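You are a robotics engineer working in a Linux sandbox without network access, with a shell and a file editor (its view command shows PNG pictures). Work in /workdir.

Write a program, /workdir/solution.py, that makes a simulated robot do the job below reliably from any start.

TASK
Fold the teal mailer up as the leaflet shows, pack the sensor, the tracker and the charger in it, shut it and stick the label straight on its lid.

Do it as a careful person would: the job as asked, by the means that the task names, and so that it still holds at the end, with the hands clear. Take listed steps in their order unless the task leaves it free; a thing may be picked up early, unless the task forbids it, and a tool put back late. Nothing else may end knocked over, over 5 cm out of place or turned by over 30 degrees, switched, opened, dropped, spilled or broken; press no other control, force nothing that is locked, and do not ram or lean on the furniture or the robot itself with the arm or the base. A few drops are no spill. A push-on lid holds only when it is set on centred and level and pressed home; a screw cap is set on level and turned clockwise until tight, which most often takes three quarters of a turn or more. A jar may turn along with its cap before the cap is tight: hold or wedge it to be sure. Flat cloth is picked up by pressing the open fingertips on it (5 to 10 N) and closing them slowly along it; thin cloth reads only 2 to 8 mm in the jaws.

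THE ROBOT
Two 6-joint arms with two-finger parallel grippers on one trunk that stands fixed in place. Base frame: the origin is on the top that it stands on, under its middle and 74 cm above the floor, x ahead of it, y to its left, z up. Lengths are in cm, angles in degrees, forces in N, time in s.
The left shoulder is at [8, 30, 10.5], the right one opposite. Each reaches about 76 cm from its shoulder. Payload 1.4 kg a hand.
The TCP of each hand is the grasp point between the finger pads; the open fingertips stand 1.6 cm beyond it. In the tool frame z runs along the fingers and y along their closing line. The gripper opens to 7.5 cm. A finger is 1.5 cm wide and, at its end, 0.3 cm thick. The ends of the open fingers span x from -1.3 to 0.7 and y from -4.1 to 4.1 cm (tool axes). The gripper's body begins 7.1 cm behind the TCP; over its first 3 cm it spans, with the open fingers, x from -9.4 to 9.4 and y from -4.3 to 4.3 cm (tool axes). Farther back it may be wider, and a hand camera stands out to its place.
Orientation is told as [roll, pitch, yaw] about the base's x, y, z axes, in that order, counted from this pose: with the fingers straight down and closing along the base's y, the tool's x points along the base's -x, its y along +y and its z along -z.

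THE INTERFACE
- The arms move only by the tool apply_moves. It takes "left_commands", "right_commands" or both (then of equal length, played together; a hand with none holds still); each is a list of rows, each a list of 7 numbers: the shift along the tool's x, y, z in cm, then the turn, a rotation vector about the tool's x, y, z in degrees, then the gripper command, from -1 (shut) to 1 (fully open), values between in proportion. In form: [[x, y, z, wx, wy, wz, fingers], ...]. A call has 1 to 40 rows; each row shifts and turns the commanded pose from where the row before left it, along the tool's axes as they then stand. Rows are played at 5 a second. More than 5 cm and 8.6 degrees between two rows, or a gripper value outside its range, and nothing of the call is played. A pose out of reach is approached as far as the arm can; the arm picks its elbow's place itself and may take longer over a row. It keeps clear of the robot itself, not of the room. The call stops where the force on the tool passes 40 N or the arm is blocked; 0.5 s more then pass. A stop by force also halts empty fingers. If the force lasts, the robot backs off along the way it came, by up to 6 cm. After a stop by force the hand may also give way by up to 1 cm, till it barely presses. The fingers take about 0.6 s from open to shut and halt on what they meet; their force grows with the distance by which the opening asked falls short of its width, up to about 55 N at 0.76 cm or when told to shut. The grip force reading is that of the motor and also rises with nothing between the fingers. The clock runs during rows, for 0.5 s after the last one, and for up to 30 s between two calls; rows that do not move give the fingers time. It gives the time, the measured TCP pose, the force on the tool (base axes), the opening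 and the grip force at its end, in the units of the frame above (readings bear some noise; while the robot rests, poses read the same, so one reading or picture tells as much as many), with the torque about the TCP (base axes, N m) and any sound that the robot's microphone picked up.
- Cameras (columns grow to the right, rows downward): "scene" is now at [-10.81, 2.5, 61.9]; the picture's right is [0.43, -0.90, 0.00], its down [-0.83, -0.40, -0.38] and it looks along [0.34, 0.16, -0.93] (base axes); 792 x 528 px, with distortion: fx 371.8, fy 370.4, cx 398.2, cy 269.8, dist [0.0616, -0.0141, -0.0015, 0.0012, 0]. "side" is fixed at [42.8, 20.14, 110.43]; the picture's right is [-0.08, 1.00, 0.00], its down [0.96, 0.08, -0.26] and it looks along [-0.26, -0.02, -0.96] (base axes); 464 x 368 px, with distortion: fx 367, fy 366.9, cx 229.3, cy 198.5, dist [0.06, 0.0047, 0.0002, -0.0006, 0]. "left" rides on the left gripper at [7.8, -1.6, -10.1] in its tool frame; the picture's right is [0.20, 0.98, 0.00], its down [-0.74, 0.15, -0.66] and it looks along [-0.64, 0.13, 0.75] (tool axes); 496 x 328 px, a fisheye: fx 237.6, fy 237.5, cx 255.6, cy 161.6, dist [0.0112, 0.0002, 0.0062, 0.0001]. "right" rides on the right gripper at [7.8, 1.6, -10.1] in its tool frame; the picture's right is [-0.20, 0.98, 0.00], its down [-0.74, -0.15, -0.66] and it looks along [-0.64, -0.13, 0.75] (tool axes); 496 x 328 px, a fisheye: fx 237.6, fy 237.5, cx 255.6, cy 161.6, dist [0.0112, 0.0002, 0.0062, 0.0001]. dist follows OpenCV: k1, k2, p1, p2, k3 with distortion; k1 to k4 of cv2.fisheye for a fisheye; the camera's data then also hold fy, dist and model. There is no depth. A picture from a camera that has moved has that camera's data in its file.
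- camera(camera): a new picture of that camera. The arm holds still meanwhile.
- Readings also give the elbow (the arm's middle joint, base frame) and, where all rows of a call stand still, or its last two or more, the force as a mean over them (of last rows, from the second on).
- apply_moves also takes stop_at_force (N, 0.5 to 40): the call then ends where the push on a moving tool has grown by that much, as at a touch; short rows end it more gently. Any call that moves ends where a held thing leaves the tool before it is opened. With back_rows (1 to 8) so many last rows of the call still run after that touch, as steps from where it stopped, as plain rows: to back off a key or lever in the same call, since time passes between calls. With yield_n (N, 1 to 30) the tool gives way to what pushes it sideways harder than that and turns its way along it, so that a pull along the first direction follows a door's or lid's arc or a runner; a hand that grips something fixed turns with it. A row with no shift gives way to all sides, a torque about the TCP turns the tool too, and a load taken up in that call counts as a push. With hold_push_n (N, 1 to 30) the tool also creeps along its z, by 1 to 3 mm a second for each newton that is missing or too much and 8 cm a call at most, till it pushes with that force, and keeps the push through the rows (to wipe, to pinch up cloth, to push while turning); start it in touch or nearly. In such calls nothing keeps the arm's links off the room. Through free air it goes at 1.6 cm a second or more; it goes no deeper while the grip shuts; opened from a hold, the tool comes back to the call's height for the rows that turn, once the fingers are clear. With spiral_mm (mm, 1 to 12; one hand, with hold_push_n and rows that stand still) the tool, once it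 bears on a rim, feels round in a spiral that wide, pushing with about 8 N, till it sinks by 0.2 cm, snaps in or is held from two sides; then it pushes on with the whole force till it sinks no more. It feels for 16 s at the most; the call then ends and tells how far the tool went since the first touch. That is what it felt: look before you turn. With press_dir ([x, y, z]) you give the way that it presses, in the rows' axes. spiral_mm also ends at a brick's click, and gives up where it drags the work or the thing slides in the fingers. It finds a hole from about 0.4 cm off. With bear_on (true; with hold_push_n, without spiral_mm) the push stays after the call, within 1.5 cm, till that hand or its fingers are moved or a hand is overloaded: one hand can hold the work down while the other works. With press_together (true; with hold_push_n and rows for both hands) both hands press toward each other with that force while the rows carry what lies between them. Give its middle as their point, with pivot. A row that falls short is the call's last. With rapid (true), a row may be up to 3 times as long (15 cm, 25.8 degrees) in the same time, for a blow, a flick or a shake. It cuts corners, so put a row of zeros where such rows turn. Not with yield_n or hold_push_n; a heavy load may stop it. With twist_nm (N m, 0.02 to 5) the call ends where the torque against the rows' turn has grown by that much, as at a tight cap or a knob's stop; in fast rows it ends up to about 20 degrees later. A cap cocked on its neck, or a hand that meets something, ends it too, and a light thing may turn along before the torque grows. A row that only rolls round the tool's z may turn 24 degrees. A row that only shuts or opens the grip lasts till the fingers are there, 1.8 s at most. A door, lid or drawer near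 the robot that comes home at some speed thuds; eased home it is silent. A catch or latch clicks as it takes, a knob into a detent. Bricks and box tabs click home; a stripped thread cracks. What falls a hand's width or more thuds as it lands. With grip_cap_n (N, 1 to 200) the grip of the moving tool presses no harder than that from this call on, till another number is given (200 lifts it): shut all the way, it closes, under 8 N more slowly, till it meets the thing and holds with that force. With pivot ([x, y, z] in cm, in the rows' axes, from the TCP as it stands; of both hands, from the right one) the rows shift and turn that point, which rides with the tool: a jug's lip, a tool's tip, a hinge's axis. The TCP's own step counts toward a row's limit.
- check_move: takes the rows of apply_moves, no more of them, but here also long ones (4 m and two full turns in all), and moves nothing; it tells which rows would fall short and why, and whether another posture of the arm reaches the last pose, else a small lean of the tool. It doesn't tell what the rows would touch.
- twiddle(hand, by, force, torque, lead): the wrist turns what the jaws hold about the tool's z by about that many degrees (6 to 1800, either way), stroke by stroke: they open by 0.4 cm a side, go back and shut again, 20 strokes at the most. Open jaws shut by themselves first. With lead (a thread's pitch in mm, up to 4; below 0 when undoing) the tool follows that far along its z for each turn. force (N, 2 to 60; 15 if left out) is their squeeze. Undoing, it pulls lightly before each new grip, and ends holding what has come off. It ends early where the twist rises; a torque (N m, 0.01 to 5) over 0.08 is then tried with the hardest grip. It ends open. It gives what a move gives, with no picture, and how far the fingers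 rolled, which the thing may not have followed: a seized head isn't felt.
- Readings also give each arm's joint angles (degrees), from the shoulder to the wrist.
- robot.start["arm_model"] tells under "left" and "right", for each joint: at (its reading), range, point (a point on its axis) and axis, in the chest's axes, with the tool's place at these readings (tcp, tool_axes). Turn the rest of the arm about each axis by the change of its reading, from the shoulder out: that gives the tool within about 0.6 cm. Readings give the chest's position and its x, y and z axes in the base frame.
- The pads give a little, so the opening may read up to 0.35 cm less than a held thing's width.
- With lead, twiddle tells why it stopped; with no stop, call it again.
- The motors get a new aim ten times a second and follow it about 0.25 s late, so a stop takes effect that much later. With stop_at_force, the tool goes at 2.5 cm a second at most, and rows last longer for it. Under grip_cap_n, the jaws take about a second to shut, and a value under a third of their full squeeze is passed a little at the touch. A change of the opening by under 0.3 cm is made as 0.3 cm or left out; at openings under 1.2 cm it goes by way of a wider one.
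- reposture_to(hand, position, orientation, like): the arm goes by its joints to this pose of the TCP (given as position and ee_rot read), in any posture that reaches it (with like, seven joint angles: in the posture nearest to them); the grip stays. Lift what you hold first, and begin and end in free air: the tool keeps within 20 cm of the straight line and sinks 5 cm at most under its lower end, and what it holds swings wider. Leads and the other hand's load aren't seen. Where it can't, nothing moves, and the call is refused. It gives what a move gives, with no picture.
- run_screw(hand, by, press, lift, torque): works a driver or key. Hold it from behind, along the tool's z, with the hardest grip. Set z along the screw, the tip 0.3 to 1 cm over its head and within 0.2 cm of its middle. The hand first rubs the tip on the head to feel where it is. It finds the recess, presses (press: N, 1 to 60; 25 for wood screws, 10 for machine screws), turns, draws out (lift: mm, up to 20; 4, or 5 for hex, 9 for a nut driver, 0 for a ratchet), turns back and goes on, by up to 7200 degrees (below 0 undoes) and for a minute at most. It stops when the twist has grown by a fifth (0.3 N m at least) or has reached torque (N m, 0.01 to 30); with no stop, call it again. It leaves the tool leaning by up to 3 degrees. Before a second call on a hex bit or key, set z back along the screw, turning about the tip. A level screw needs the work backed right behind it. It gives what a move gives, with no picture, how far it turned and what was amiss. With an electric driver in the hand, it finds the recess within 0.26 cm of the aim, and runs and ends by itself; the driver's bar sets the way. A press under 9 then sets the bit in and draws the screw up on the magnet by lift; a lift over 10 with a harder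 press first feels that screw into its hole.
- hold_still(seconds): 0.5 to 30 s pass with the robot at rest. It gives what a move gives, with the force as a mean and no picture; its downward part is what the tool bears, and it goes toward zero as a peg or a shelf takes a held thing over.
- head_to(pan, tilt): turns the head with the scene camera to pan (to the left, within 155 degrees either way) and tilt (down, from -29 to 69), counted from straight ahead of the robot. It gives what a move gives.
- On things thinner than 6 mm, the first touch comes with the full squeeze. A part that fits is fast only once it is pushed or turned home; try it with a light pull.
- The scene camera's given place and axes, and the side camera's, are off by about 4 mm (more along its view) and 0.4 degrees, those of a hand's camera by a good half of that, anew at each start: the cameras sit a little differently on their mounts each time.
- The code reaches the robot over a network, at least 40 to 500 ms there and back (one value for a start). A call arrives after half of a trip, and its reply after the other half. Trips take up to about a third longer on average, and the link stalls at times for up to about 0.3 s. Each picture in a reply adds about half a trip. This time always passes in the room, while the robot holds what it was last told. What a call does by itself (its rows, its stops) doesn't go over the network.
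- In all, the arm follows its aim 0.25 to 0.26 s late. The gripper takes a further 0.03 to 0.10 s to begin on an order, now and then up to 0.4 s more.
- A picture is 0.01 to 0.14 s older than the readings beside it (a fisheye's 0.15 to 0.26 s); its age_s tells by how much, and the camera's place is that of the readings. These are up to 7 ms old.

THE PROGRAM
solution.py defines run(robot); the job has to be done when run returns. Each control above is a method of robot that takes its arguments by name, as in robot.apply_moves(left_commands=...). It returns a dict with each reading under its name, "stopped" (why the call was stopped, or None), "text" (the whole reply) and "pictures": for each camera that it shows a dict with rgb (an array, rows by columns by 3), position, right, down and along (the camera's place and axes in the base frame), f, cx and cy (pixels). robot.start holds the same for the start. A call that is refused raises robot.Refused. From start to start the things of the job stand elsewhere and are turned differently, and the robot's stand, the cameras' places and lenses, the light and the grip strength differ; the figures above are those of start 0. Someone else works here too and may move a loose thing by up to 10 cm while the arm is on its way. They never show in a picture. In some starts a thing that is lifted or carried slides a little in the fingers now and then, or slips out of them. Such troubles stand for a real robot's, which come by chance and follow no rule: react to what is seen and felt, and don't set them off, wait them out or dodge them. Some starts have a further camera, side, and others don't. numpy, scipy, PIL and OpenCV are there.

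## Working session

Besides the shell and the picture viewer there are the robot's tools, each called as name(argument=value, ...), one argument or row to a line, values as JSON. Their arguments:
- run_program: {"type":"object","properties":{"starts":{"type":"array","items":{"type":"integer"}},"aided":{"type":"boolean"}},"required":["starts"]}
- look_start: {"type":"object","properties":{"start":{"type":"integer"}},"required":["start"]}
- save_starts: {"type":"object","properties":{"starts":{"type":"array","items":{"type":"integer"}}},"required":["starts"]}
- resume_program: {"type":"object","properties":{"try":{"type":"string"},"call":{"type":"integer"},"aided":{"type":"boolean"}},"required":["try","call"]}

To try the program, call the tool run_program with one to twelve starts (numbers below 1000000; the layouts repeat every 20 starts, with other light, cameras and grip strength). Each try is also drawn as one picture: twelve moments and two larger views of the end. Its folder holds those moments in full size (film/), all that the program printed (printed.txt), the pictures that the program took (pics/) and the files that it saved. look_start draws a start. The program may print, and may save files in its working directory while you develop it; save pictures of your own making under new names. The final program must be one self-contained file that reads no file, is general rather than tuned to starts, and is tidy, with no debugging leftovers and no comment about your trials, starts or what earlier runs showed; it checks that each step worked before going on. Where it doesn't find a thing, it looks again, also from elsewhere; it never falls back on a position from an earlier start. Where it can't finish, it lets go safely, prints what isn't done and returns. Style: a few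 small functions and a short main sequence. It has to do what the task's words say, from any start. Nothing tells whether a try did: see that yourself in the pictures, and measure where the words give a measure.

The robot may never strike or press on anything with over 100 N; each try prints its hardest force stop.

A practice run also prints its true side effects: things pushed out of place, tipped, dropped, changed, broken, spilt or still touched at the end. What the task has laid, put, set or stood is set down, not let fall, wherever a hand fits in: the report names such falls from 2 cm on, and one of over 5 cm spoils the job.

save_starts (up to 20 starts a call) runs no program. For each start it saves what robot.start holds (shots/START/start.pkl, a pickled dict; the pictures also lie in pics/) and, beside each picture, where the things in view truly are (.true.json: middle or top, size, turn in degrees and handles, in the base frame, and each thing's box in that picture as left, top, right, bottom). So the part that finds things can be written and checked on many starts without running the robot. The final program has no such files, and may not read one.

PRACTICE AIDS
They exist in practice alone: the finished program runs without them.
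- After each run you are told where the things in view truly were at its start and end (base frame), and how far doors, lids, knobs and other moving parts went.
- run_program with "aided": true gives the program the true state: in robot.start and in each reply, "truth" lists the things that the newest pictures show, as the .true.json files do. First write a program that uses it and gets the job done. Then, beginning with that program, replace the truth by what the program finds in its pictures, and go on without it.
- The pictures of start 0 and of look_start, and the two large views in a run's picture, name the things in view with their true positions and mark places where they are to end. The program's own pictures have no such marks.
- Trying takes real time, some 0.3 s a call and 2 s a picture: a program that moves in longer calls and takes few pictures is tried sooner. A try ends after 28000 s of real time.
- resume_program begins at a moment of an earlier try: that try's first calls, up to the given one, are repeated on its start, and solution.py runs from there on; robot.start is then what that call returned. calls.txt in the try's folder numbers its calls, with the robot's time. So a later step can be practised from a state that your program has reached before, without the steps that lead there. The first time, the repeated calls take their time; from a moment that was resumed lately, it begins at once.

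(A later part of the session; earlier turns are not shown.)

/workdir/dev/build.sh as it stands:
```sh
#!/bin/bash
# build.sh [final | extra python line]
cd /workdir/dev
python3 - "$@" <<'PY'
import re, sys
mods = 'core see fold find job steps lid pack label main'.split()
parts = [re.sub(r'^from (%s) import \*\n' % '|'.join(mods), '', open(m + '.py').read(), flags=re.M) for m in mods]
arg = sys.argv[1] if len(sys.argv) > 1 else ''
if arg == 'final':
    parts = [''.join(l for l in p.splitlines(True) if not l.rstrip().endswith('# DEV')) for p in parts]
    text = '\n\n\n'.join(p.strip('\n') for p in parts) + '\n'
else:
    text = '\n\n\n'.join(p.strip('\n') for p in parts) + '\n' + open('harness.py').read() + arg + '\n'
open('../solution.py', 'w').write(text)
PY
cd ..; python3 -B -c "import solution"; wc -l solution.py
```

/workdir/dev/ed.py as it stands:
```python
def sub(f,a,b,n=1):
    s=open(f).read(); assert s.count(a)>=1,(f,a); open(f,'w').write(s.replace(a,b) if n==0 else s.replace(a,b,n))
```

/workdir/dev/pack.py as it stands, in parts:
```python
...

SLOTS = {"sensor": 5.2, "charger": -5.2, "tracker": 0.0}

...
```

```bash
cd /workdir; sed -n '/== 3.2/,/== 4.2/p' runs/057_start90/log.txt | cut -c1-200 | head -70; echo ......; sed -n '/== 1.3/,/== 2.2/p' runs/057_start92/log.txt | cut -c1-200 | head -70
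```

```text
== 3.2 an ear does not stay in call 204 t 492.6 cpu 43
  l 206 497.1 [1.5] [31.3  0.1 -0.6] err [-0.1 -0.2  0.4]
    T 223  box [31.3  0.2  0. ] z 0.2 tilt 0 front 90 back 88 outer+ 90 top+ 99 inner+ 49 fe+ 93 be+ 93 fe- 94 be- 93
     ! 225 522.4 heard: click, click
    225 522.4 l aim [-0.   9.5  1.3] is [-0.3  9.8  0.3] rot 1 F [-3.  1. 16.] w 0.95
    T 226  box [31.5  0.3 -1. ] z 0.2 tilt 0 front 90 back 88 outer+ 90 top+ 85 inner+ 96 fe+ 90 be+ 90 fe- 94 be- 93
    230 530.5 l aim [-0.   9.5  3.1] is [0.2 9.7 0.9] rot 1 F [-1.  0.  8.] w 0.95
    T 231  box [31.5  0.3 -1. ] z 0.2 tilt 0 front 90 back 88 outer+ 90 top+ 89 inner+ 92 fe+ 90 be+ 90 fe- 94 be- 93
  L 237 541.8 [1.9] [31.   0.2 -0.2] err [-0.5 -0.1  0.8] front 87/89? fe+ 98/90 fe- 97/94? back 98/88? lid -59/-46? be+ 91/90 be- 90/93? outer+ 91/90 top+ 87/88 inner+ 91/92
== 4.1 a side wall has not locked call 238 t 543.6 cpu 45
  l 240 548.0 [28.1, 28.1, 29.5, 30.4] [33.  -0.2 -4.6] err [ 1.5 -0.5 -3.6]
Starting this step again: the mailer has been moved.
  L 244 558.2 [0.6] [31.4  0.1 -1.2] err [-0.1 -0.2 -0.2] fe- 99/94? lid -49/-46? be- 92/93?
  AGAIN 2 a side wall has not locked
  l 246 563.3 [0.5] [31.4  0.1 -1.1] err [-0.1 -0.2 -0.1]
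    T 264  box [31.5  0.3 -2. ] z 0.2 tilt 0 outer- 90 top- 99 inner- 46 fe- 93 be- 92
     ! 266 589.0 stopped: stopped in row 6 (right hand): the held thing left the tool; the commanded pose is now the
     ! 267 590.8 heard: click, click
    267 590.8 r aim [-0.  -9.5  1.1] is [ 0.  -9.6  0.1] rot 1 F [-2.  1. 16.] w 0.95
    T 268  box [31.8  0.2  0. ] z 0.2 tilt 0 outer- 90 top- 85 inner- 95 fe- 90 be- 90
    272 598.6 r aim [-0.  -9.5  2.9] is [ 0.3 -9.8  1. ] rot 1 F [-1.  0. 10.] w 1.03
    T 273  box [31.8  0.   0. ] z 0.2 tilt 0 outer- 90 top- 89 inner- 91 fe- 90 be- 90
  L 279 608.9 [0.4] [31.6 -0.2 -0.2] err [-0.2 -0.2 -0.2] fe- 98/90 lid -47/-46? be- 91/90? outer- 90/90 top- 87/88 inner- 91/91?
== 4.2 a side wall has not locked call 280 t 610.6 cpu 49
......
== 1.3 the charger lies in the way call 94 t 193.8 cpu 32
  l 98 201.9 [0.5] [21.7 18.2 28.3] err [-0.2  0.1 -0.7]
    99 207.8  r aim [31.9 15.9  0.3] err [-0.5  0.5  0.3] [ 1.  1. -0.] F [-10. -10.   6.] w 4.51
     ? IK right 1.4 [62. 59. 21. 81. 88. -8.]
  l 102 215.1 [1.1] [28.5 19.3 28.6] err [-0.3  0.1 -0.4]
  l 104 224.0 [0.7] [28.5 19.3 28.7] err [-0.3  0.1 -0.3]
    107 231.0 l aim [ 8.7  2.8 -0.4] is [ 9.1  2.7 -0.5] rot 1 F [ 7.  3. -0.] w 4.07
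    108 232.8 l aim [6.7 2.8 5.1] is [7.2 2.6 4.7] rot 2 F [ 8.  1. -2.] w 4.07
    arc 51/4.1 64/3.9 94/3.8 106/3.8 128/4.8 137/5.0 144/5.0 151/5.1
    117 253.8 l aim [-0.   2.7  4.2] is [-0.5  3.5  3.8] rot 3 F [10.  4. 12.] w 3.97
  L 121 266.9 [0.9] [28.6 19.3 28.6] err [-0.2  0.1 -0.4] front 92/90 fe+ -26/-25 fe- -27/-25
== 2.1 the front wall does not stand call 122 t 269.2 cpu 36
grip left 0 [ 0.  0. -1.] 7 8
  l 124 274.0 [0.9] [28.6 19.3 28.6] err [-0.2  0.1 -0.4]
    pinch 0.21
    131 289.5  l aim [31. -5.  3.] err [0.1 0.1 0.2] [0. 0. 0.] F [ 1. -2.  7.] w 0.21
  L 135 303.8 [1.0] [ 30.3   0.7 -84.1] err [-0.4  0.  -0.1] front 91/90 fe+ -23/-25? fe- -25/-25
  AGAIN 2 the mailer could not be put in place
grip right 0 [ 0.    0.17 -0.98] 1 1
  l 137 309.4 [0.7] [ 30.4   0.7 -84.1] err [-0.3  0.  -0.1]
    pinch 0.21
    144 321.2  r aim [28.  -7.6  3. ] err [ 0.  -0.1 -0.1] [-0.  0. -0.] F [1. 2. 4.] w 0.21
  L 147 327.9 [0.9] [  29.    -1.9 -100.7] err [-0.3  0.1 -0.7] front 90/90 fe+ -23/-25 fe- -23/-25
  l 149 333.5 [0.5] [  29.    -1.9 -100.7] err [-0.3  0.1 -0.7]
    arc 27/5.5 32/5.0 46/4.7 74/4.7 97/4.8 112/4.7 134/4.9 146/4.9 154/5.0 157/5.0 163/5.1 169/5.2
    164 371.0 l aim [0.2 3.3 3.9] is [-0.5  0.6  1.6] rot 8 F [-9. -4. 16.] w 0.0
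  L 168 383.7 [1.0] [  28.9   -2.3 -102.1] err [-0.4  0.1 -0.1] front 86/86 fe+ -22/-25 fe- -23/-25 back 90/90 lid -47/-47 be+ -35/-76? be- -44/-43
== 2.2 the back wall does not stand call 169 t 386.1 cpu 43
```

```bash
cd /workdir/dev; cat > /tmp/e.py <<'E'
from ed import sub
sub('pack.py', 'SLOTS = {"sensor": 5.2, "charger": -5.2, "tracker": 0.0}', 'SLOTS = {"sensor": 5.7, "charger": -4.7, "tracker": 0.5}')
E
PYTHONPATH=. python3 /tmp/e.py; grep -n SLOTS *.py | grep -v old; ./build.sh; for n in 3 19; do timeout 280 python3 kinjob.py $n 2>&1 | tail -12 | cut -c1-200; done
```

```text
pack.py:3:SLOTS = {"sensor": 5.7, "charger": -4.7, "tracker": 0.5}
pack.py:106:    down = job.box.aim((-0.4, SLOTS[name], 0.8), hand(180, 20, -2.3 * SLOTS[name]))
pack.py:128:    for name in SLOTS:
1829 solution.py
## layout 3
   draw [  2.4 -13.5   1.8] [14.96  1.09  0.  ]
   draw [ 11.38 -12.85   1.8 ] [11.62  0.85  0.  ]
  clear_table 391 rJ4=1.7@297
  raise_walls 492 rz=-0.2@94 arms=1.1@120 lz=-2.5@344 lob=-1.4@375
  fold_ears 770 arms=2.6@673 rob=-0.3@660 lob=-0.3@312
  roll_sides 356 rz=-2.5@214 lz=-2.5@36 arms=0.3@64 rob=-0.0@27 lob=-0.1@204
  fold_flaps 636 lmiss=-1.7@464 lJ4=1.5@463 arms=1.2@202 lob=-1.1@447 rmiss=-1.7@213 rJ4=1.5@212 rob=-0.6@279
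  pack 420 rob=-0.8@156
  shut 175 lob=-1.4@57
  stick_label 310 lclr=0.3@50 lTob=1.2@41 arms=4.0@149
## layout 19
   draw [  7.7 -10.    1.8] [14.87 -1.94  0.  ]
  clear_table 336
  raise_walls 479 rz=-0.2@92 arms=1.1@119 lz=-2.5@331 lob=-1.3@369
  fold_ears 770 arms=2.6@673 rob=-0.3@660 lob=-0.3@312
  roll_sides 356 rz=-2.5@214 lz=-2.5@36 arms=0.3@64 rob=-0.0@27 lob=-0.1@204
  fold_flaps 636 lmiss=-1.7@464 lJ4=1.5@463 arms=1.2@202 lob=-1.1@447 rmiss=-1.7@213 rJ4=1.5@212 rob=-0.6@279
  pack 420 rob=-0.8@156
  shut 175 lob=-1.4@57
  stick_label 318 lTob=1.2@40
```

```bash
cd /workdir/dev; cat job.py steps.py
```

```text
from find import *

SURVEY = [(((25, 19, 11), (-85, 25, 0)), ((25, 2, 11), (90, 25, 0))),
          (((35, 17, 7), (-100, 30, -10)), ((34, 0, 8), (105, 35, 20))),
          (((36, 14, 10), (-120, 20, 15)), ((37, -2, 12), (125, 25, 0))),
          (((22, 22, 10), (-75, 5, 0)), ((15, 3, 12), (90, 20, -10)))]


class Job(Rig):
    """The robot with its eyes, and what it knows of the table and the mailer."""

    def __init__(self, robot):
        super().__init__(robot)
        self.scene_error, self.edge, self.box, self.feeder = np.zeros(6), None, None, np.zeros((0, 3))
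        self.folds, self.captive, self.pan, self.strokes = {}, set(), None, 0

    def obstacles(self):
        return np.vstack([super().obstacles(), self.feeder, *([surface(self.box, self.folds)] if self.box else [])])

    def picture(self, arm=None, pan=0):
        """A new picture from a hand, or from the head turned that far to the left."""
        if not arm and pan != self.pan:
            self.pan = pan
            self.note(self.robot.head_to(pan=pan, tilt=69 - abs(pan) / 5))
        name = arm.name if arm else "scene"
        return View(self.robot.camera(camera=name)["pictures"][name])

    def view(self, arm=None, pan=0):
        """A new picture with the camera's true place."""
        view = self.picture(arm, pan)
        view.place, view.axes = hand_camera(arm, view, arm.q) if arm else shifted(view.place, view.axes, self.scene_error)
        return view

    def plan(self, middle, reach, level=0.0, arm=None, pan=0):
        plan = Plan(self.view(arm, pan), middle, reach, level, 0.15 if arm else 0.2)
        for balls in (self.left.body(), self.right.body(), (np.linspace(*MAST, 20)[:8], np.full(8, 3.5))):
            plan.hide(*balls)
        return plan

    def peer(self, arm, spot):
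        """Bring a hand's camera to look straight down at a spot."""
        aims = [Aim(spot + R @ (11, -2.3 * arm.side, -10), R, OPEN) for heading in range(-180, 180, 15) for R in [hand(heading, -30)]]
        self.travel({arm: max(aims, key=arm.room)})

    def glimpse(self, loose, pan=0):
        plan = self.plan((self.box.x, self.box.y), 36, pan=pan)
        plan.hide_dark()
        found = find_mailer(plan, self.box, self.folds, loose)
        self.compare(found, plan, loose)  # DEV
        return found

    def look(self):
        """Find where the mailer lies and how its loose creases stand."""
        for pan in (0, 15, -15):
            if pan:
                self.aside()
            found = self.glimpse([name for name in self.folds if name not in self.captive], pan)
            if found:
                self.box, self.folds = found[0], {**self.folds, **found[1]}
                return
        raise Stuck("the mailer is not to be seen")

    def moved(self):
        """The mailer's new pose, if a glimpse past the hands shows that it has one."""
        found = self.glimpse([])
        return found[0] if found and self.box.differs(found[0], 1.8, 10) else None

    def hover(self, aims):
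        """Swing the hands to these aims over the mailer, and make sure that it still lies there."""
        self.travel(aims)
        if self.moved():
            raise Stuck("the mailer has been moved")

    def find(self, name):
        """Search the table for a thing: from the head, then from over the table with a hand."""
        for spot in (None, (26, -8, 3), (12, -14, 3), (28, -30, 3)):
            if spot:
                self.peer(self.right, spot)
            thing = find_thing(name, self.plan((17, -8), 38, SIZES[name][2], spot and self.right))
            self.compare_thing(name, thing, spot and self.right)  # DEV
            if thing:
                return thing
        raise Stuck(f"the {name} is not to be seen")

    def insist(self, act, done, failure, tries=3):
        """Act, clear the hands and look, until the outcome is as it should be."""
        for _ in range(tries):
            try:
                act()
            except Stuck as why:
                print(f"Starting this step again: {why}.")
                self.let_go()
                failed = True
            else:
                failed = False
            self.aside()
            self.look()
            if not failed and done():
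                return
        raise Stuck(failure)


def first_reached(arm, choices, room=0.7):
    for path in choices:
        if arm.reaches(path, room):
            return path
    raise Stuck(f"the {arm.name} hand cannot reach its place")


def survey(job):
    """Learn the errors of arms and cameras from the flat blank, and find the table's edge."""
    for _ in range(3):
        scene, shots = job.picture(), []
        pose = find_flat(scene)
        if pose is None:
            job.aside()
            continue
        for pair in SURVEY:
            job.move({arm: Aim(p, hand(*angles), OPEN) for arm, (p, angles) in zip(job.arms, pair)}, rest=2)
            shots += [(arm, job.picture(arm), arm.q) for arm in job.arms]
        job.aside()
        fit, misses = calibrate(job.arms, scene, shots, pose)
        for arm in job.arms:
            arm.goal, arm.aim = arm.bent(), Aim(*arm.pose(), OPEN)
        job.scene_error, job.box = fit[3:9], Frame(*fit[:3])
        job.look()
        print(fit[:9], fit[9:15], fit[24:30], np.mean(np.abs(misses) < 0.008))  # DEV
        if not job.box.differs(Frame(*fit[:3]), 0.6, 2) and np.mean(np.abs(misses) < 0.008) > 0.5:
            job.edge = find_edge(job.view())
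            return
    raise Stuck("the flat mailer could not be made out")
from job import *

PLOUGH = [(-32, 6, -1, 33, 20), (-28, 6, -1.5, 33, 20), (-27, 6, 0, 32, 20), (-25.5, 5.5, 4, 20, 25), (-23, 5, 9, 10, 30), (-21, 5, 11, 8, 30),
          (-18, 4, 12.5, 8, 30), (-16, 4, 12, 8, 30), (-14.5, 4, 9.5, 8, 30), (-12.5, 4, 5.5, 12, 25), (-10.5, 3, 3, 18, 20)]
ROLL = [(4.3, 20.5, 1, 38), (3.5, 19, 4.5, 42), (2, 16.5, 7.5, 52), (1, 13, 9.3, 65), (-0.3, 10, 9.3, 80), (-0.7, 7.5, 8.5, 90, 2),
        (-0.7, 5.8, 7.8, 90, 5), (-0.7, 5, 6.5, 90, 7.5), (-0.7, 5, 4.8, 90, 7.5),
        (-1, 5.6, 3.3, 90, 6), (-1, 7, 2.2, 90, 3.6)]
EMBRACE = [(-0.7, 15.3, 7.4, 32, OPEN), (-0.7, 11.2, 7.7, 32, OPEN), (-0.7, 8.7, 7.6, 42, 5.8), (-0.7, 6.4, 7.4, 58, 4.8), (-0.7, 5.7, 4.6, 90, 4.8), ROLL[-1]]
RAKE = [(-11.2, 17.5, 9, OPEN), (-11.2, 11.8, 3, OPEN), (-10.2, 11.8, 3, OPEN), (-8.2, 13, 3, OPEN), (-6, 12.9, 3.5, 4)]
CREEP = 11


def close_on_card(job, arm, path):
    job.move({arm: path}, 8, rest=3)
    print('    pinch', arm.gap)  # DEV
    if not 0.08 < arm.gap < 1:
        raise Stuck("the card is not between the fingers")


def pinch(job, arm, grip, gap, come):
    """Come in to this grip on a sheet of card and close on it."""
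    job.hover({arm: grip.but(by=come, gap=gap)})
    job.move({arm: grip.but(gap=gap)}, 10, rest=1)
    job.settle([arm], 0.3, 2)
    close_on_card(job, arm, [grip])


def pressing(aim, force):
    """The path that comes down softly on an aim and then bears on it."""
    return [aim.but(by=1.0 * Z), aim.but(by=0.5 * Z), aim, aim, aim.but(force=-force * Z)]


def drag(job, arm, press, shift):
    """Press on what lies under this aim and slide it along."""
    push = 2.5 * unit(shift) - 6 * Z
    job.move({arm: pressing(press, 6) + [press.but(force=push), press.but(by=shift, force=push)]}, 6, rest=1)
    show(job, arm)  # DEV
    job.lift(arm)


def slide_to_edge(job):
    """Slide the flat blank until its front wall juts out over the table's edge."""
    def wanted():
        box = job.box
        return np.array([job.edge - 7 + 0.06 * abs(box.yaw) - box.x, 14 + 0.15 * max(box.yaw, 0) - box.y, 0])

    def slide():
        arm, shift = job.right, wanted() * min(1.65, 16 / np.linalg.norm(wanted()))
        ahead = Aim(job.box.at((-5, 0, 0.3)) + 4 * unit(shift), hand(70, 15), 4.5)
        above, press, _ = first_reached(arm, ([aim.but(by=6 * Z), aim, aim.but(by=shift)] for y in (0, 3, 6, 9) for aim in [ahead.but(by=-y * Y)]), 2)
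        job.hover({arm: above})
        drag(job, arm, press, shift)
        job.box = Frame(*(job.box.at((0, 0, 0)) + 0.6 * shift)[:2], job.box.yaw)

    def there():
        return abs(wanted()[0]) < 1 and abs(wanted()[1]) < 4

    if not there():
        job.insist(slide, there, "the blank would not slide to the table's edge", tries=5)


def carry(job, stations):
    """Pinch the front wall and carry the mailer through as many of these stations as one grip allows."""
    def on_wall(box, v, R, lift):
        return box.aim((5.65, v, 3.0 + lift), R)

    def progress(arm, v, R):
        aims = [on_wall(job.box, v, R, 5)] + [on_wall(station, v, R, lift) for station in stations]
        return next((k for k, aim in enumerate(aims) if not arm.reaches([aim])), len(aims)) - 1

    lift = 3.0 if len(stations) > 3 else 1.0
    arms = [job.left if stations[-1].yaw > 0 else job.right] if job.captive else [job.right, job.left]
    grips = [(arm, v, hand(heading, tilt)) for v in (0, 3, -3) for tilt in (10, 0, 20, -10, -20, 30) for heading in (90, -90) for arm in arms]
    count, (arm, v, R) = max(((progress(*grip), grip) for grip in grips), key=lambda choice: choice[0])
    if count < 1:
        raise Stuck("no hand can carry the mailer on")
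    print('grip', arm.name, v, R[:, 2], count, len(stations))  # DEV
    pinch(job, arm, on_wall(job.box, v, R, 0), 5.5, 6 * Z)
    job.move({arm: [on_wall(station, v, R, lift) for station in [job.box] + stations[:count]]}, 10)
    job.box = stations[count - 1]
    job.move({arm: on_wall(job.box, v, R, 0.6)}, 5, rest=1)
    job.settle([arm], 0.25, 2)
    job.move({arm: on_wall(job.box, v, R, 0)}, 3, rest=1)
    show(job, arm)  # DEV
    job.lift(arm, by=6, gap=4)


def place_box(job, setback, y, yaw, slack=1.0):
    """Bring the mailer to this pose, its middle setback from the table's edge; a flat lid is swung wide of the arm's foot."""
    goal = Frame(job.edge - setback, y, yaw)

    def move_on():
        by = wrapped(yaw - job.box.yaw)
        wide = 0 if "lid" in job.folds else 4 * min(1, abs(by) / 100)
        carry(job, [Frame(job.box.x + t * (goal.x - job.box.x) + wide * np.sin(np.pi * t), job.box.y + t * (y - job.box.y), job.box.yaw + t * by)
                    for t in np.linspace(0, 1, int(abs(by) / 18) + 2)[1:]])

    def there():
        return abs(job.box.x - goal.x) < slack and not job.box.differs(goal, 2 * slack, 5 * slack)

    if not there():
        job.insist(move_on, there, "the mailer could not be put in place", tries=5)


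def overbend(job, arm, box, hinge, aims, angle):
    """Push a wall through these aims, ever harder, until it leans in by the angle, and hold it there while the card gives."""
    drift = np.zeros(3)
    trace = []  # DEV
    for aim in aims:
        drift = job.guide(arm, [aim], drift=drift)
        p, R = arm.pose()
        u, _, z = box.local(p + R[:, 1] * np.sign(R[:, 1] @ box.axes[:, 0]) * aim.gap / 2) - (hinge, 0, 0.6)
        trace += [f"{np.degrees(np.arctan2(z, u * np.sign(hinge))):.0f}/{np.hypot(u, z):.1f}"]  # DEV
        if np.degrees(np.arctan2(z, u * np.sign(hinge))) > angle:
            break
    job.wait(CREEP)
    print('    arc', *trace); local(job, box, arm)  # DEV


def raise_front(job):
    """Hold the floor down, hook a finger under the front wall and push that far past upright, to where it springs back from."""
    slide_to_edge(job)
    side = 1 if job.box.yaw > 1 else -1
    box, (pusher, holder) = job.box.on(side), job.arms[::side]

    def arc(angle, push=0, radius=4.5, off=0.5, inward=0):
        out, up, firm = way(0, -angle), way(0, -angle - 90), np.clip((angle - 105) / 25, 0, 1)
        R = hand(-84 - 6 * firm, 45 - 13 * firm, -35 + 3 * firm)
        return box.aim((5.65, 3, 0.3) + radius * out - off * up, R, 4, push * up - inward * out, finger=X)

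    hold, = first_reached(holder, ([box.aim((-6, -1, 0.3), hand(90 + by, 35), OPEN)] for by in (0, 15, 30)))
    job.hover({holder: hold.but(by=7 * Z), pusher: arc(0, 0, 8.8, -7)})
    job.move({holder: hold.but(by=2 * Z), pusher: arc(0, 0, 8.8, -2)})
    job.move({holder: pressing(hold, 18), pusher: arc(-11, 0, 8.3)}, 8)
    job.folds.update({"front": 90, ("front ear", 1): -25, ("front ear", -1): -25})
    job.move({pusher: arc(-16, 0, 5)}, 7, rest=2)
    local(job, box, pusher)  # DEV
    job.move({pusher: [arc(0, 1, 4.8, inward=1), arc(15, 3, 4.8, inward=1), arc(30, 3), arc(45, 3), arc(60, 3)]}, 7)
    local(job, box, pusher)  # DEV
    knots = [(70, 3), (85, 3), (100, 3.5), (112, 4), (124, 5), (133, 8), (140, 12)] + [(146, push) for push in (15, 17, 19, 21, 23)]
    overbend(job, pusher, box, 5.65, [arc(angle, push, np.interp(angle, [100, 135], [4, 4.7]), 0.35) for angle, push in knots], 148)
    job.move({pusher: [arc(135, 5), arc(120, 2), arc(105, 1), arc(90), arc(70)]}, 8)
    job.lift(pusher, holder, by=6)


def raise_back(job):
    """Hold the floor down, plough in under the lid and push the back wall far past upright."""
    place_box(job, 4.5, -2, -100)
    box, (pusher, holder) = job.box, job.arms

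    def plough(u, v, z, dip, heading, force=(0, 0, 0)):
        return box.aim((u, v, z), pointing(way(heading, dip), -Y), force=force)

    def arc(angle, push, dip, off=0.5):
        out, up = way(180, -angle), way(180, -angle - 90)
        return plough(*((-5.65, 1, 0.15) + 5.4 * out - off * up), dip, 5, push * up)

    hold, behind = box.aim((2.4, -1, 0.3), pointing(way(180, 79), -Y)), [plough(-26, 3, 5, 35, 15), plough(-16, 3, 5, 35, 5)]
    flat = job.folds.get("back", 0) < 55
    job.hover({holder: hold.but(by=10 * Z), pusher: plough(-33, 6, 5, 33, 20)})
    job.move({holder: pressing(hold, 20)}, 8)
    job.folds.update({"back": 88, "lid": -40, ("back ear", 1): -35, ("back ear", -1): -35})
    job.move({pusher: [plough(*knot) for knot in PLOUGH] if flat else behind}, 8)
    knots = [(35, 1, 20), (45, 2, 22), (60, 3, 25), (80, 4, 28), (100, 5, 31), (120, 6, 34), (135, 10, 35, 0.3), (146, 15, 35, 0.3)]
    knots += [(155, push, 35, 0.3) for push in (18, 20, 22, 23, 24, 24)]
    overbend(job, pusher, box, -5.65, [arc(*knot) for knot in knots[0 if flat else 3:]], 166)
    job.move({pusher: [arc(130, 4, 35), arc(105, 1, 35), arc(85, 0, 35)] + behind[::-1]}, 8)
    job.lift(holder)


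def raise_walls(job):
    job.insist(lambda: raise_front(job), lambda: job.folds["front"] > 83, "the front wall does not stand", tries=5)
    job.insist(lambda: raise_back(job), lambda: job.folds["back"] > 85, "the back wall does not stand", tries=4)


def crease(job, arm, grip, angles):
    """Turn a pinched flap from the first angle to the second, hold it while the card gives, and ease it back to the third."""
    job.move({arm: [grip(angle) for angle in np.linspace(angles[0], angles[1], 9)]}, 8)
    show(job, arm); truth(job)  # DEV
    job.wait(CREEP)
    job.move({arm: [grip(angle) for angle in np.linspace(angles[1], angles[2], 5)]}, 8, rest=1)


def fold_ear(job, box, arm, end):
    """Pinch the front (end 1) or back (end -1) ear and turn it in; a back ear is raked out first, and at last pulls its wall upright."""
    def grip(angle, gap=0.0):
        heading = 90 + end * angle
        R = hand(heading - 180, 22) if end > 0 else hand(heading, 6)
        return box.aim((end * 5.65, 9.48, 4.2) + 3.4 * way(heading, 0), R, gap)

    name = ("front ear" if end > 0 else "back ear", box.side)
    start = max(job.folds[name], -30 if end > 0 else 25)
    path = [grip(start, 5.5).but(by=5 * Z), grip(start, 5.5)]
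    if job.folds[name] < 25 and end < 0:
        path = [box.aim(p, hand(90, -30), gap, finger=-X) for *p, gap in RAKE]
    job.travel({arm: path[0]})
    job.move({arm: path[1]}, rest=1)
    close_on_card(job, arm, path[2:] + [grip(start, 2.5), grip(start)])
    job.folds[name] = 90
    crease(job, arm, grip, (start, 157, 95))
    if end < 0:
        job.move({arm: grip(95).but(by=0.3 * box.axes[:, 0], force=-10 * Z)}, rest=8)
        show(job, arm); truth(job)  # DEV
        job.move({arm: grip(95)})
    job.lift(arm, by=5, gap=3.5)


def fold_ears(job):
    place_box(job, 2.3, 0, 0)
    for side in (1, -1):
        def unfolded():
            return [end for end, name in ((-1, "back ear"), (1, "front ear")) if job.folds[name, side] < 78]

        def fold_both():
            place_box(job, 2.3, 0, 0, slack=1.7)
            box, (worker, holder) = job.box.on(side), job.arms[::side]
            hold = box.aim((-1, -13.5, 0.3), hand(90, 35), 5)
            job.hover({holder: hold.but(by=6 * Z)})
            job.move({holder: pressing(hold, 14)}, 8)
            for end in unfolded():
                fold_ear(job, box, worker, end)
            job.lift(holder)

        job.insist(fold_both, lambda: not unfolded(), "an ear does not stay in")


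def stroke_down(job, arm, grip, steady):
    """Close to this grip on a doubled wall and push down, while the other hand keeps steady; tells whether the fingers slid."""
    job.move({arm: grip.but(gap=1.8), **steady}, 4, rest=1)
    if arm.gap > 3:
        raise Stuck("the side flap has jammed between the fingers")
    with suppress(Stuck):
        job.move({arm: [grip] * 4 + [grip.but(by=-0.5 * Z), grip.but(by=-1.2 * Z, force=-18 * Z)]}, 2, rest=2)
    local(job, job.box, arm); truth(job)  # DEV
    low = grip.but(p=arm.pose()[0])
    job.move({arm: low, **steady})
    job.move({arm: low.but(gap=1.8)}, rest=1)
    job.strokes += 1
    return low.p[2] < grip.p[2] - 2


def roll_side(job, side):
    """Lift a side flap from below, or take a bent one between the fingers, lay it over the ears and push its tabs into the floor."""
    juts_out = job.box.on(side).at((3.85, 33, 0))[0] > job.edge + 0.8
    place_box(job, 2, 0, -2 * side, slack=1.6 if juts_out else 0.6)
    box, (worker, holder) = job.box.on(side), job.arms[::side]

    def at(u, v, z, dip, gap=0.0):
        return box.aim((u, v, z), pointing(way(-90, dip), -X), gap, finger=-Y)

    hold = box.aim((-0.5, -4.5, 0.3), pointing(way(90, 68), -Y), 4)
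    bent = sum(job.folds.get((name, side), 0) for name in ("outer", "top", "inner")) > 90
    job.hover({holder: hold.but(by=10 * Z), worker: at(-0.7, 18, 12, 45, OPEN) if bent else at(4.8, 27, 6, 50)})
    job.move({holder: pressing(hold, 14)}, 8)
    job.folds.update({("outer", side): 90, ("top", side): 88, ("inner", side): 92})
    if not bent:
        job.move({worker: at(4.8, 26, 1, 42)})
        job.settle([worker])
        job.move({worker: [at(4.8, 25.5, -2.2, 38), at(4.8, 21, -2.2, 38)]}, 8)
    drift = job.guide(worker, [at(*knot) for knot in (EMBRACE if bent else ROLL)], 6)
    truth(job)  # DEV
    steady = {holder: hold.but(force=-6 * Z)}
    for height, gap in ((2.8, 0.88), (4.4, 0.8), (2.6, 0.78), (4.4, 0.94), (2.8, 0.85), (3.6, 0.72)):
        stroke_down(job, worker, at(0, 8.6, height + drift[2], 90, 1.8).but(gap=gap), steady)
        if job.clicks >= 2:
            break
    for gap in (0.9, 0.96, 1.02):
        if stroke_down(job, worker, at(0, 8.6, 4.6 + drift[2], 90, 1.8).but(gap=gap), steady):
            break
    job.lift(worker, gap=3)
    job.lift(holder)


def roll_sides(job):
    for side in (1, -1):
        def locked():
            return job.folds["outer", side] > 80 and (job.clicks >= 2 or job.strokes > 12)

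        job.clicks = job.strokes = 0
        job.insist(lambda: roll_side(job, side), locked, "a side wall has not locked", tries=4)
        square = {**{(name, side): 90 for name in HALF_PANELS if name != "wing"}, "front": 90, "back": 90}
        job.folds.update(square)
        job.captive.update(square)
```

run_program(
  starts=[99,100,101,102,103,104,105,106,109,110,111,112],
  aided=true,
)

```text
start 99: the program ran to its end; ended at 1285 s after 515 calls; force stops 0; side effects: none; picture: runs/058_start99/film.png
truly, at the start (base frame, cm): teal mailer middle [21.4, 17.8, 0.2], turned 63.0 degrees; sensor middle [22.4, -6.0, 0.9], turned 99.0 degrees; teal mailer inside top [21.0, 17.9, 0.3], turned 63.0 degrees; tracker middle [24.0, -15.1, 0.9], turned 115.0 degrees; charger middle [7.7, -10.0, 0.9], turned 86.0 degrees; label middle [8.6, 51.9, 7.5], turned 65.0 degrees; teal mailer right front ear middle [34.5, 24.6, 0.2], turned to -0.0 degrees (shut 90.0, open 0.0); teal mailer right inner wall middle [30.4, 35.5, 0.2], turned to 0.0 degrees (shut 90.0, open 0.0); teal mailer right wall top middle [28.8, 32.5, 0.2], turned to 0.0 degrees (shut 90.0, open 0.0); teal mailer right outer wall middle [27.2, 29.4, 0.2], turned to -0.0 degrees (shut 90.0, open 0.0); teal mailer front wall middle [29.2, 13.8, 0.2], turned to 0.0 degrees (shut 90.0, open 0.0); teal mailer right back ear middle [19.1, 32.4, 0.2], turned to 0.0 degrees (shut 90.0, open 0.0); teal mailer back wall middle [13.5, 21.7, 0.2], turned to -0.0 degrees (shut 90.0, open 0.0); teal mailer right lid wing middle [10.8, 35.5, 0.2], turned to 0.0 degrees (shut 90.0, open 0.0); teal mailer left front ear middle [23.7, 3.2, 0.2], turned to -0.0 degrees (shut 90.0, open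 0.0); teal mailer left outer wall middle [15.5, 6.2, 0.2], turned to -0.0 degrees (shut 90.0, open 0.0)
truly, at the end (base frame, cm): teal mailer middle [26.3, -5.5, 0.2], turned 36.0 degrees; sensor middle [29.4, -1.6, 1.2], turned -55.0 degrees; teal mailer inside top [26.0, -5.2, 0.3], turned 36.0 degrees; tracker middle [25.0, -4.8, 1.2], turned 125.0 degrees; label middle [27.6, -4.1, 6.4], turned -143.0 degrees; teal mailer left front ear middle [20.4, -13.6, 3.2], turned to 89.5 degrees (shut 90.0, open 0.0); teal mailer front wall middle [29.6, -10.1, 3.3], turned to 89.4 degrees (shut 90.0, open 0.0); teal mailer tuck flap middle [29.4, -9.8, 3.2], turned to 88.1 degrees (shut 90.0, open 0.0); teal mailer left wall top middle [18.5, -11.1, 6.5], turned to 87.4 degrees (shut 90.0, open 0.0); teal mailer left lid wing middle [19.1, -10.5, 3.9], turned to 89.1 degrees (shut 90.0, open 0.0); teal mailer left outer wall middle [18.3, -11.3, 3.3], turned to 89.6 degrees (shut 90.0, open 0.0); teal mailer left inner wall middle [18.8, -10.8, 3.4], turned to 92.0 degrees (shut 90.0, open 0.0); teal mailer lid middle [26.2, -5.4, 6.2], turned to 91.5 degrees (shut 90.0, open 0.0); teal mailer left back ear middle [16.7, -8.6, 3.1], turned to 89.5 degrees (shut 90.0, open 0.0); teal mailer right back ear middle [32.1, 2.6, 3.1], turned to 89.5 degrees (shut 90.0, open 0.0); teal mailer right front ear middle [35.8, -2.5, 3.2], turned to 89.5 degrees (shut 90.0, open 0.0)
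truly, parts that move: teal mailer right front ear turns from 90 (shut) to 0 (open) degrees: -0 at the start, -72.1 to 156.3 on the way, 89.5 at the end; teal mailer right inner wall turns from 90 (shut) to 0 (open) degrees: 0 at the start, 0 to 98.3 on the way, 92.7 at the end; teal mailer right wall top turns from 90 (shut) to 0 (open) degrees: 0 at the start, 0 to 98.4 on the way, 86.6 at the end; teal mailer right outer wall turns from 90 (shut) to 0 (open) degrees: -0 at the start, -0.4 to 90.6 on the way, 89.6 at the end; teal mailer front wall turns from 90 (shut) to 0 (open) degrees: 0 at the start, 0 to 159.1 on the way, 89.4 at the end; teal mailer right back ear turns from 90 (shut) to 0 (open) degrees: 0 at the start, -76.1 to 157.7 on the way, 89.5 at the end; teal mailer back wall turns from 90 (shut) to 0 (open) degrees: -0 at the start, -0.1 to 160.4 on the way, 90.9 at the end; teal mailer right lid wing turns from 90 (shut) to 0 (open) degrees: 0 at the start, -1.1 to 152.8 on the way, 91.1 at the end

start 100: the program ran to its end; ended at 1347 s after 661 calls; force stops 0; side effects: none; picture: runs/058_start100/film.png
truly, at the start (base frame, cm): teal mailer middle [22.6, 16.8, 0.2], turned 100.0 degrees; sensor middle [25.2, -16.8, 0.9], turned 68.0 degrees; teal mailer inside top [22.2, 16.7, 0.3], turned 100.0 degrees; tracker middle [16.4, -14.7, 0.9], turned 64.0 degrees; charger middle [8.1, -13.4, 0.9], turned 76.0 degrees; label middle [14.0, 58.0, 7.5], turned 71.0 degrees; teal mailer right front ear middle [29.2, 30.0, 0.2], turned to -0.0 degrees (shut 90.0, open 0.0); teal mailer front wall middle [31.3, 18.2, 0.2], turned to 0.0 degrees (shut 90.0, open 0.0); teal mailer right outer wall middle [20.5, 29.6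, 0.2], turned to -0.0 degrees (shut 90.0, open 0.0); teal mailer right wall top middle [19.9, 33.0, 0.2], turned to 0.0 degrees (shut 90.0, open 0.0); teal mailer right inner wall middle [19.3, 36.4, 0.2], turned to 0.0 degrees (shut 90.0, open 0.0); teal mailer left front ear middle [33.2, 6.4, 0.2], turned to -0.0 degrees (shut 90.0, open 0.0); teal mailer right back ear middle [12.1, 27.1, 0.2], turned to 0.0 degrees (shut 90.0, open 0.0); teal mailer back wall middle [13.9, 15.3, 0.2], turned to -0.0 degrees (shut 90.0, open 0.0); teal mailer left outer wall middle [24.8, 3.9, 0.2], turned to -0.0 degrees (shut 90.0, open 0.0); teal mailer left inner wall middle [26.0, -2.9, 0.2], turned to 0.0 degrees (shut 90.0, open 0.0)
truly, at the end (base frame, cm): teal mailer middle [25.8, -5.7, 0.2], turned 35.0 degrees; sensor middle [29.6, -2.0, 1.2], turned -55.0 degrees; teal mailer inside top [25.6, -5.4, 0.3], turned 35.0 degrees; charger middle [20.6, -8.0, 1.2], turned 127.0 degrees; label middle [26.7, -4.3, 6.4], turned -145.0 degrees; teal mailer left front ear middle [19.9, -13.8, 3.2], turned to 89.5 degrees (shut 90.0, open 0.0); teal mailer front wall middle [29.1, -10.4, 3.3], turned to 89.4 degrees (shut 90.0, open 0.0); teal mailer tuck flap middle [28.9, -10.1, 3.2], turned to 88.1 degrees (shut 90.0, open 0.0); teal mailer left wall top middle [18.0, -11.2, 6.5], turned to 83.4 degrees (shut 90.0, open 0.0); teal mailer left lid wing middle [18.6, -10.7, 3.9], turned to 89.6 degrees (shut 90.0, open 0.0); teal mailer left inner wall middle [18.3, -11.0, 3.4], turned to 95.9 degrees (shut 90.0, open 0.0); teal mailer left outer wall middle [17.7, -11.4, 3.3], turned to 89.6 degrees (shut 90.0, open 0.0); teal mailer lid middle [25.8, -5.7, 6.2], turned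 to 91.5 degrees (shut 90.0, open 0.0); teal mailer left back ear middle [16.2, -8.7, 3.1], turned to 89.5 degrees (shut 90.0, open 0.0); teal mailer right front ear middle [35.4, -2.8, 3.2], turned to 89.5 degrees (shut 90.0, open 0.0); teal mailer right back ear middle [31.8, 2.3, 3.1], turned to 89.5 degrees (shut 90.0, open 0.0)
truly, parts that move: teal mailer right front ear turns from 90 (shut) to 0 (open) degrees: -0 at the start, -57.7 to 157.6 on the way, 89.5 at the end; teal mailer front wall turns from 90 (shut) to 0 (open) degrees: 0 at the start, 0 to 154.7 on the way, 89.4 at the end; teal mailer right outer wall turns from 90 (shut) to 0 (open) degrees: -0 at the start, -0.5 to 90.5 on the way, 89.6 at the end; teal mailer right wall top turns from 90 (shut) to 0 (open) degrees: 0 at the start, 0 to 98.7 on the way, 84.5 at the end; teal mailer right inner wall turns from 90 (shut) to 0 (open) degrees: 0 at the start, 0 to 111.5 on the way, 94.8 at the end; teal mailer left front ear turns from 90 (shut) to 0 (open) degrees: -0 at the start, -57.7 to 156.4 on the way, 89.5 at the end; teal mailer right back ear turns from 90 (shut) to 0 (open) degrees: 0 at the start, -75.7 to 156.5 on the way, 89.5 at the end; teal mailer back wall turns from 90 (shut) to 0 (open) degrees: -0 at the start, -0 to 160.3 on the way, 90.9 at the end

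start 101: the program ran to its end; ended at 1330 s after 573 calls; force stops 0; side effects: none; picture: runs/058_start101/film.png
truly, at the start (base frame, cm): teal mailer middle [21.6, 13.9, 0.2], turned 114.0 degrees; sensor middle [26.7, -15.4, 0.9], turned 102.0 degrees; teal mailer inside top [21.2, 13.8, 0.3], turned 114.0 degrees; tracker middle [13.2, -17.1, 0.9], turned 92.0 degrees; charger middle [6.2, -15.3, 0.9], turned 102.0 degrees; label middle [9.0, 60.7, 7.5], turned 99.0 degrees; teal mailer right front ear middle [24.6, 28.4, 0.2], turned to -0.0 degrees (shut 90.0, open 0.0); teal mailer front wall middle [29.6, 17.5, 0.2], turned to 0.0 degrees (shut 90.0, open 0.0); teal mailer left front ear middle [34.4, 6.5, 0.2], turned to -0.0 degrees (shut 90.0, open 0.0); teal mailer right outer wall middle [16.3, 25.8, 0.2], turned to -0.0 degrees (shut 90.0, open 0.0); teal mailer right wall top middle [14.9, 29.0, 0.2], turned to 0.0 degrees (shut 90.0, open 0.0); teal mailer right inner wall middle [13.5, 32.1, 0.2], turned to 0.0 degrees (shut 90.0, open 0.0); teal mailer left inner wall middle [29.6, -4.3, 0.2], turned to 0.0 degrees (shut 90.0, open 0.0); teal mailer left outer wall middle [26.8, 2.0, 0.2], turned to -0.0 degrees (shut 90.0, open 0.0); teal mailer left wall top middle [28.3, -1.1, 0.2], turned to 0.0 degrees (shut 90.0, open 0.0); teal mailer right back ear middle [8.8, 21.4, 0.2], turned to 0.0 degrees (shut 90.0, open 0.0)
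truly, at the end (base frame, cm): teal mailer middle [25.5, -5.7, 0.2], turned 36.0 degrees; sensor middle [29.1, -1.7, 1.2], turned 127.0 degrees; teal mailer inside top [25.3, -5.3, 0.3], turned 36.0 degrees; label middle [26.0, -4.2, 6.4], turned -145.0 degrees; teal mailer left front ear middle [19.7, -13.8, 3.2], turned to 89.5 degrees (shut 90.0, open 0.0); teal mailer front wall middle [28.9, -10.3, 3.3], turned to 89.4 degrees (shut 90.0, open 0.0); teal mailer tuck flap middle [28.7, -10.0, 3.2], turned to 88.1 degrees (shut 90.0, open 0.0); teal mailer left wall top middle [17.8, -11.3, 6.5], turned to 85.4 degrees (shut 90.0, open 0.0); teal mailer left lid wing middle [18.4, -10.7, 3.9], turned to 89.1 degrees (shut 90.0, open 0.0); teal mailer left outer wall middle [17.6, -11.5, 3.3], turned to 89.6 degrees (shut 90.0, open 0.0); teal mailer left inner wall middle [18.1, -11.1, 3.4], turned to 93.9 degrees (shut 90.0, open 0.0); teal mailer lid middle [25.5, -5.6, 6.2], turned to 91.5 degrees (shut 90.0, open 0.0); teal mailer left back ear middle [16.0, -8.8, 3.1], turned to 89.5 degrees (shut 90.0, open 0.0); teal mailer right front ear middle [35.1, -2.6, 3.2], turned to 89.5 degrees (shut 90.0, open 0.0); teal mailer right back ear middle [31.4, 2.4, 3.1], turned to 89.5 degrees (shut 90.0, open 0.0); teal mailer right wall top middle [33.2, -0.1, 6.5], turned to 87.8 degrees (shut 90.0, open 0.0)
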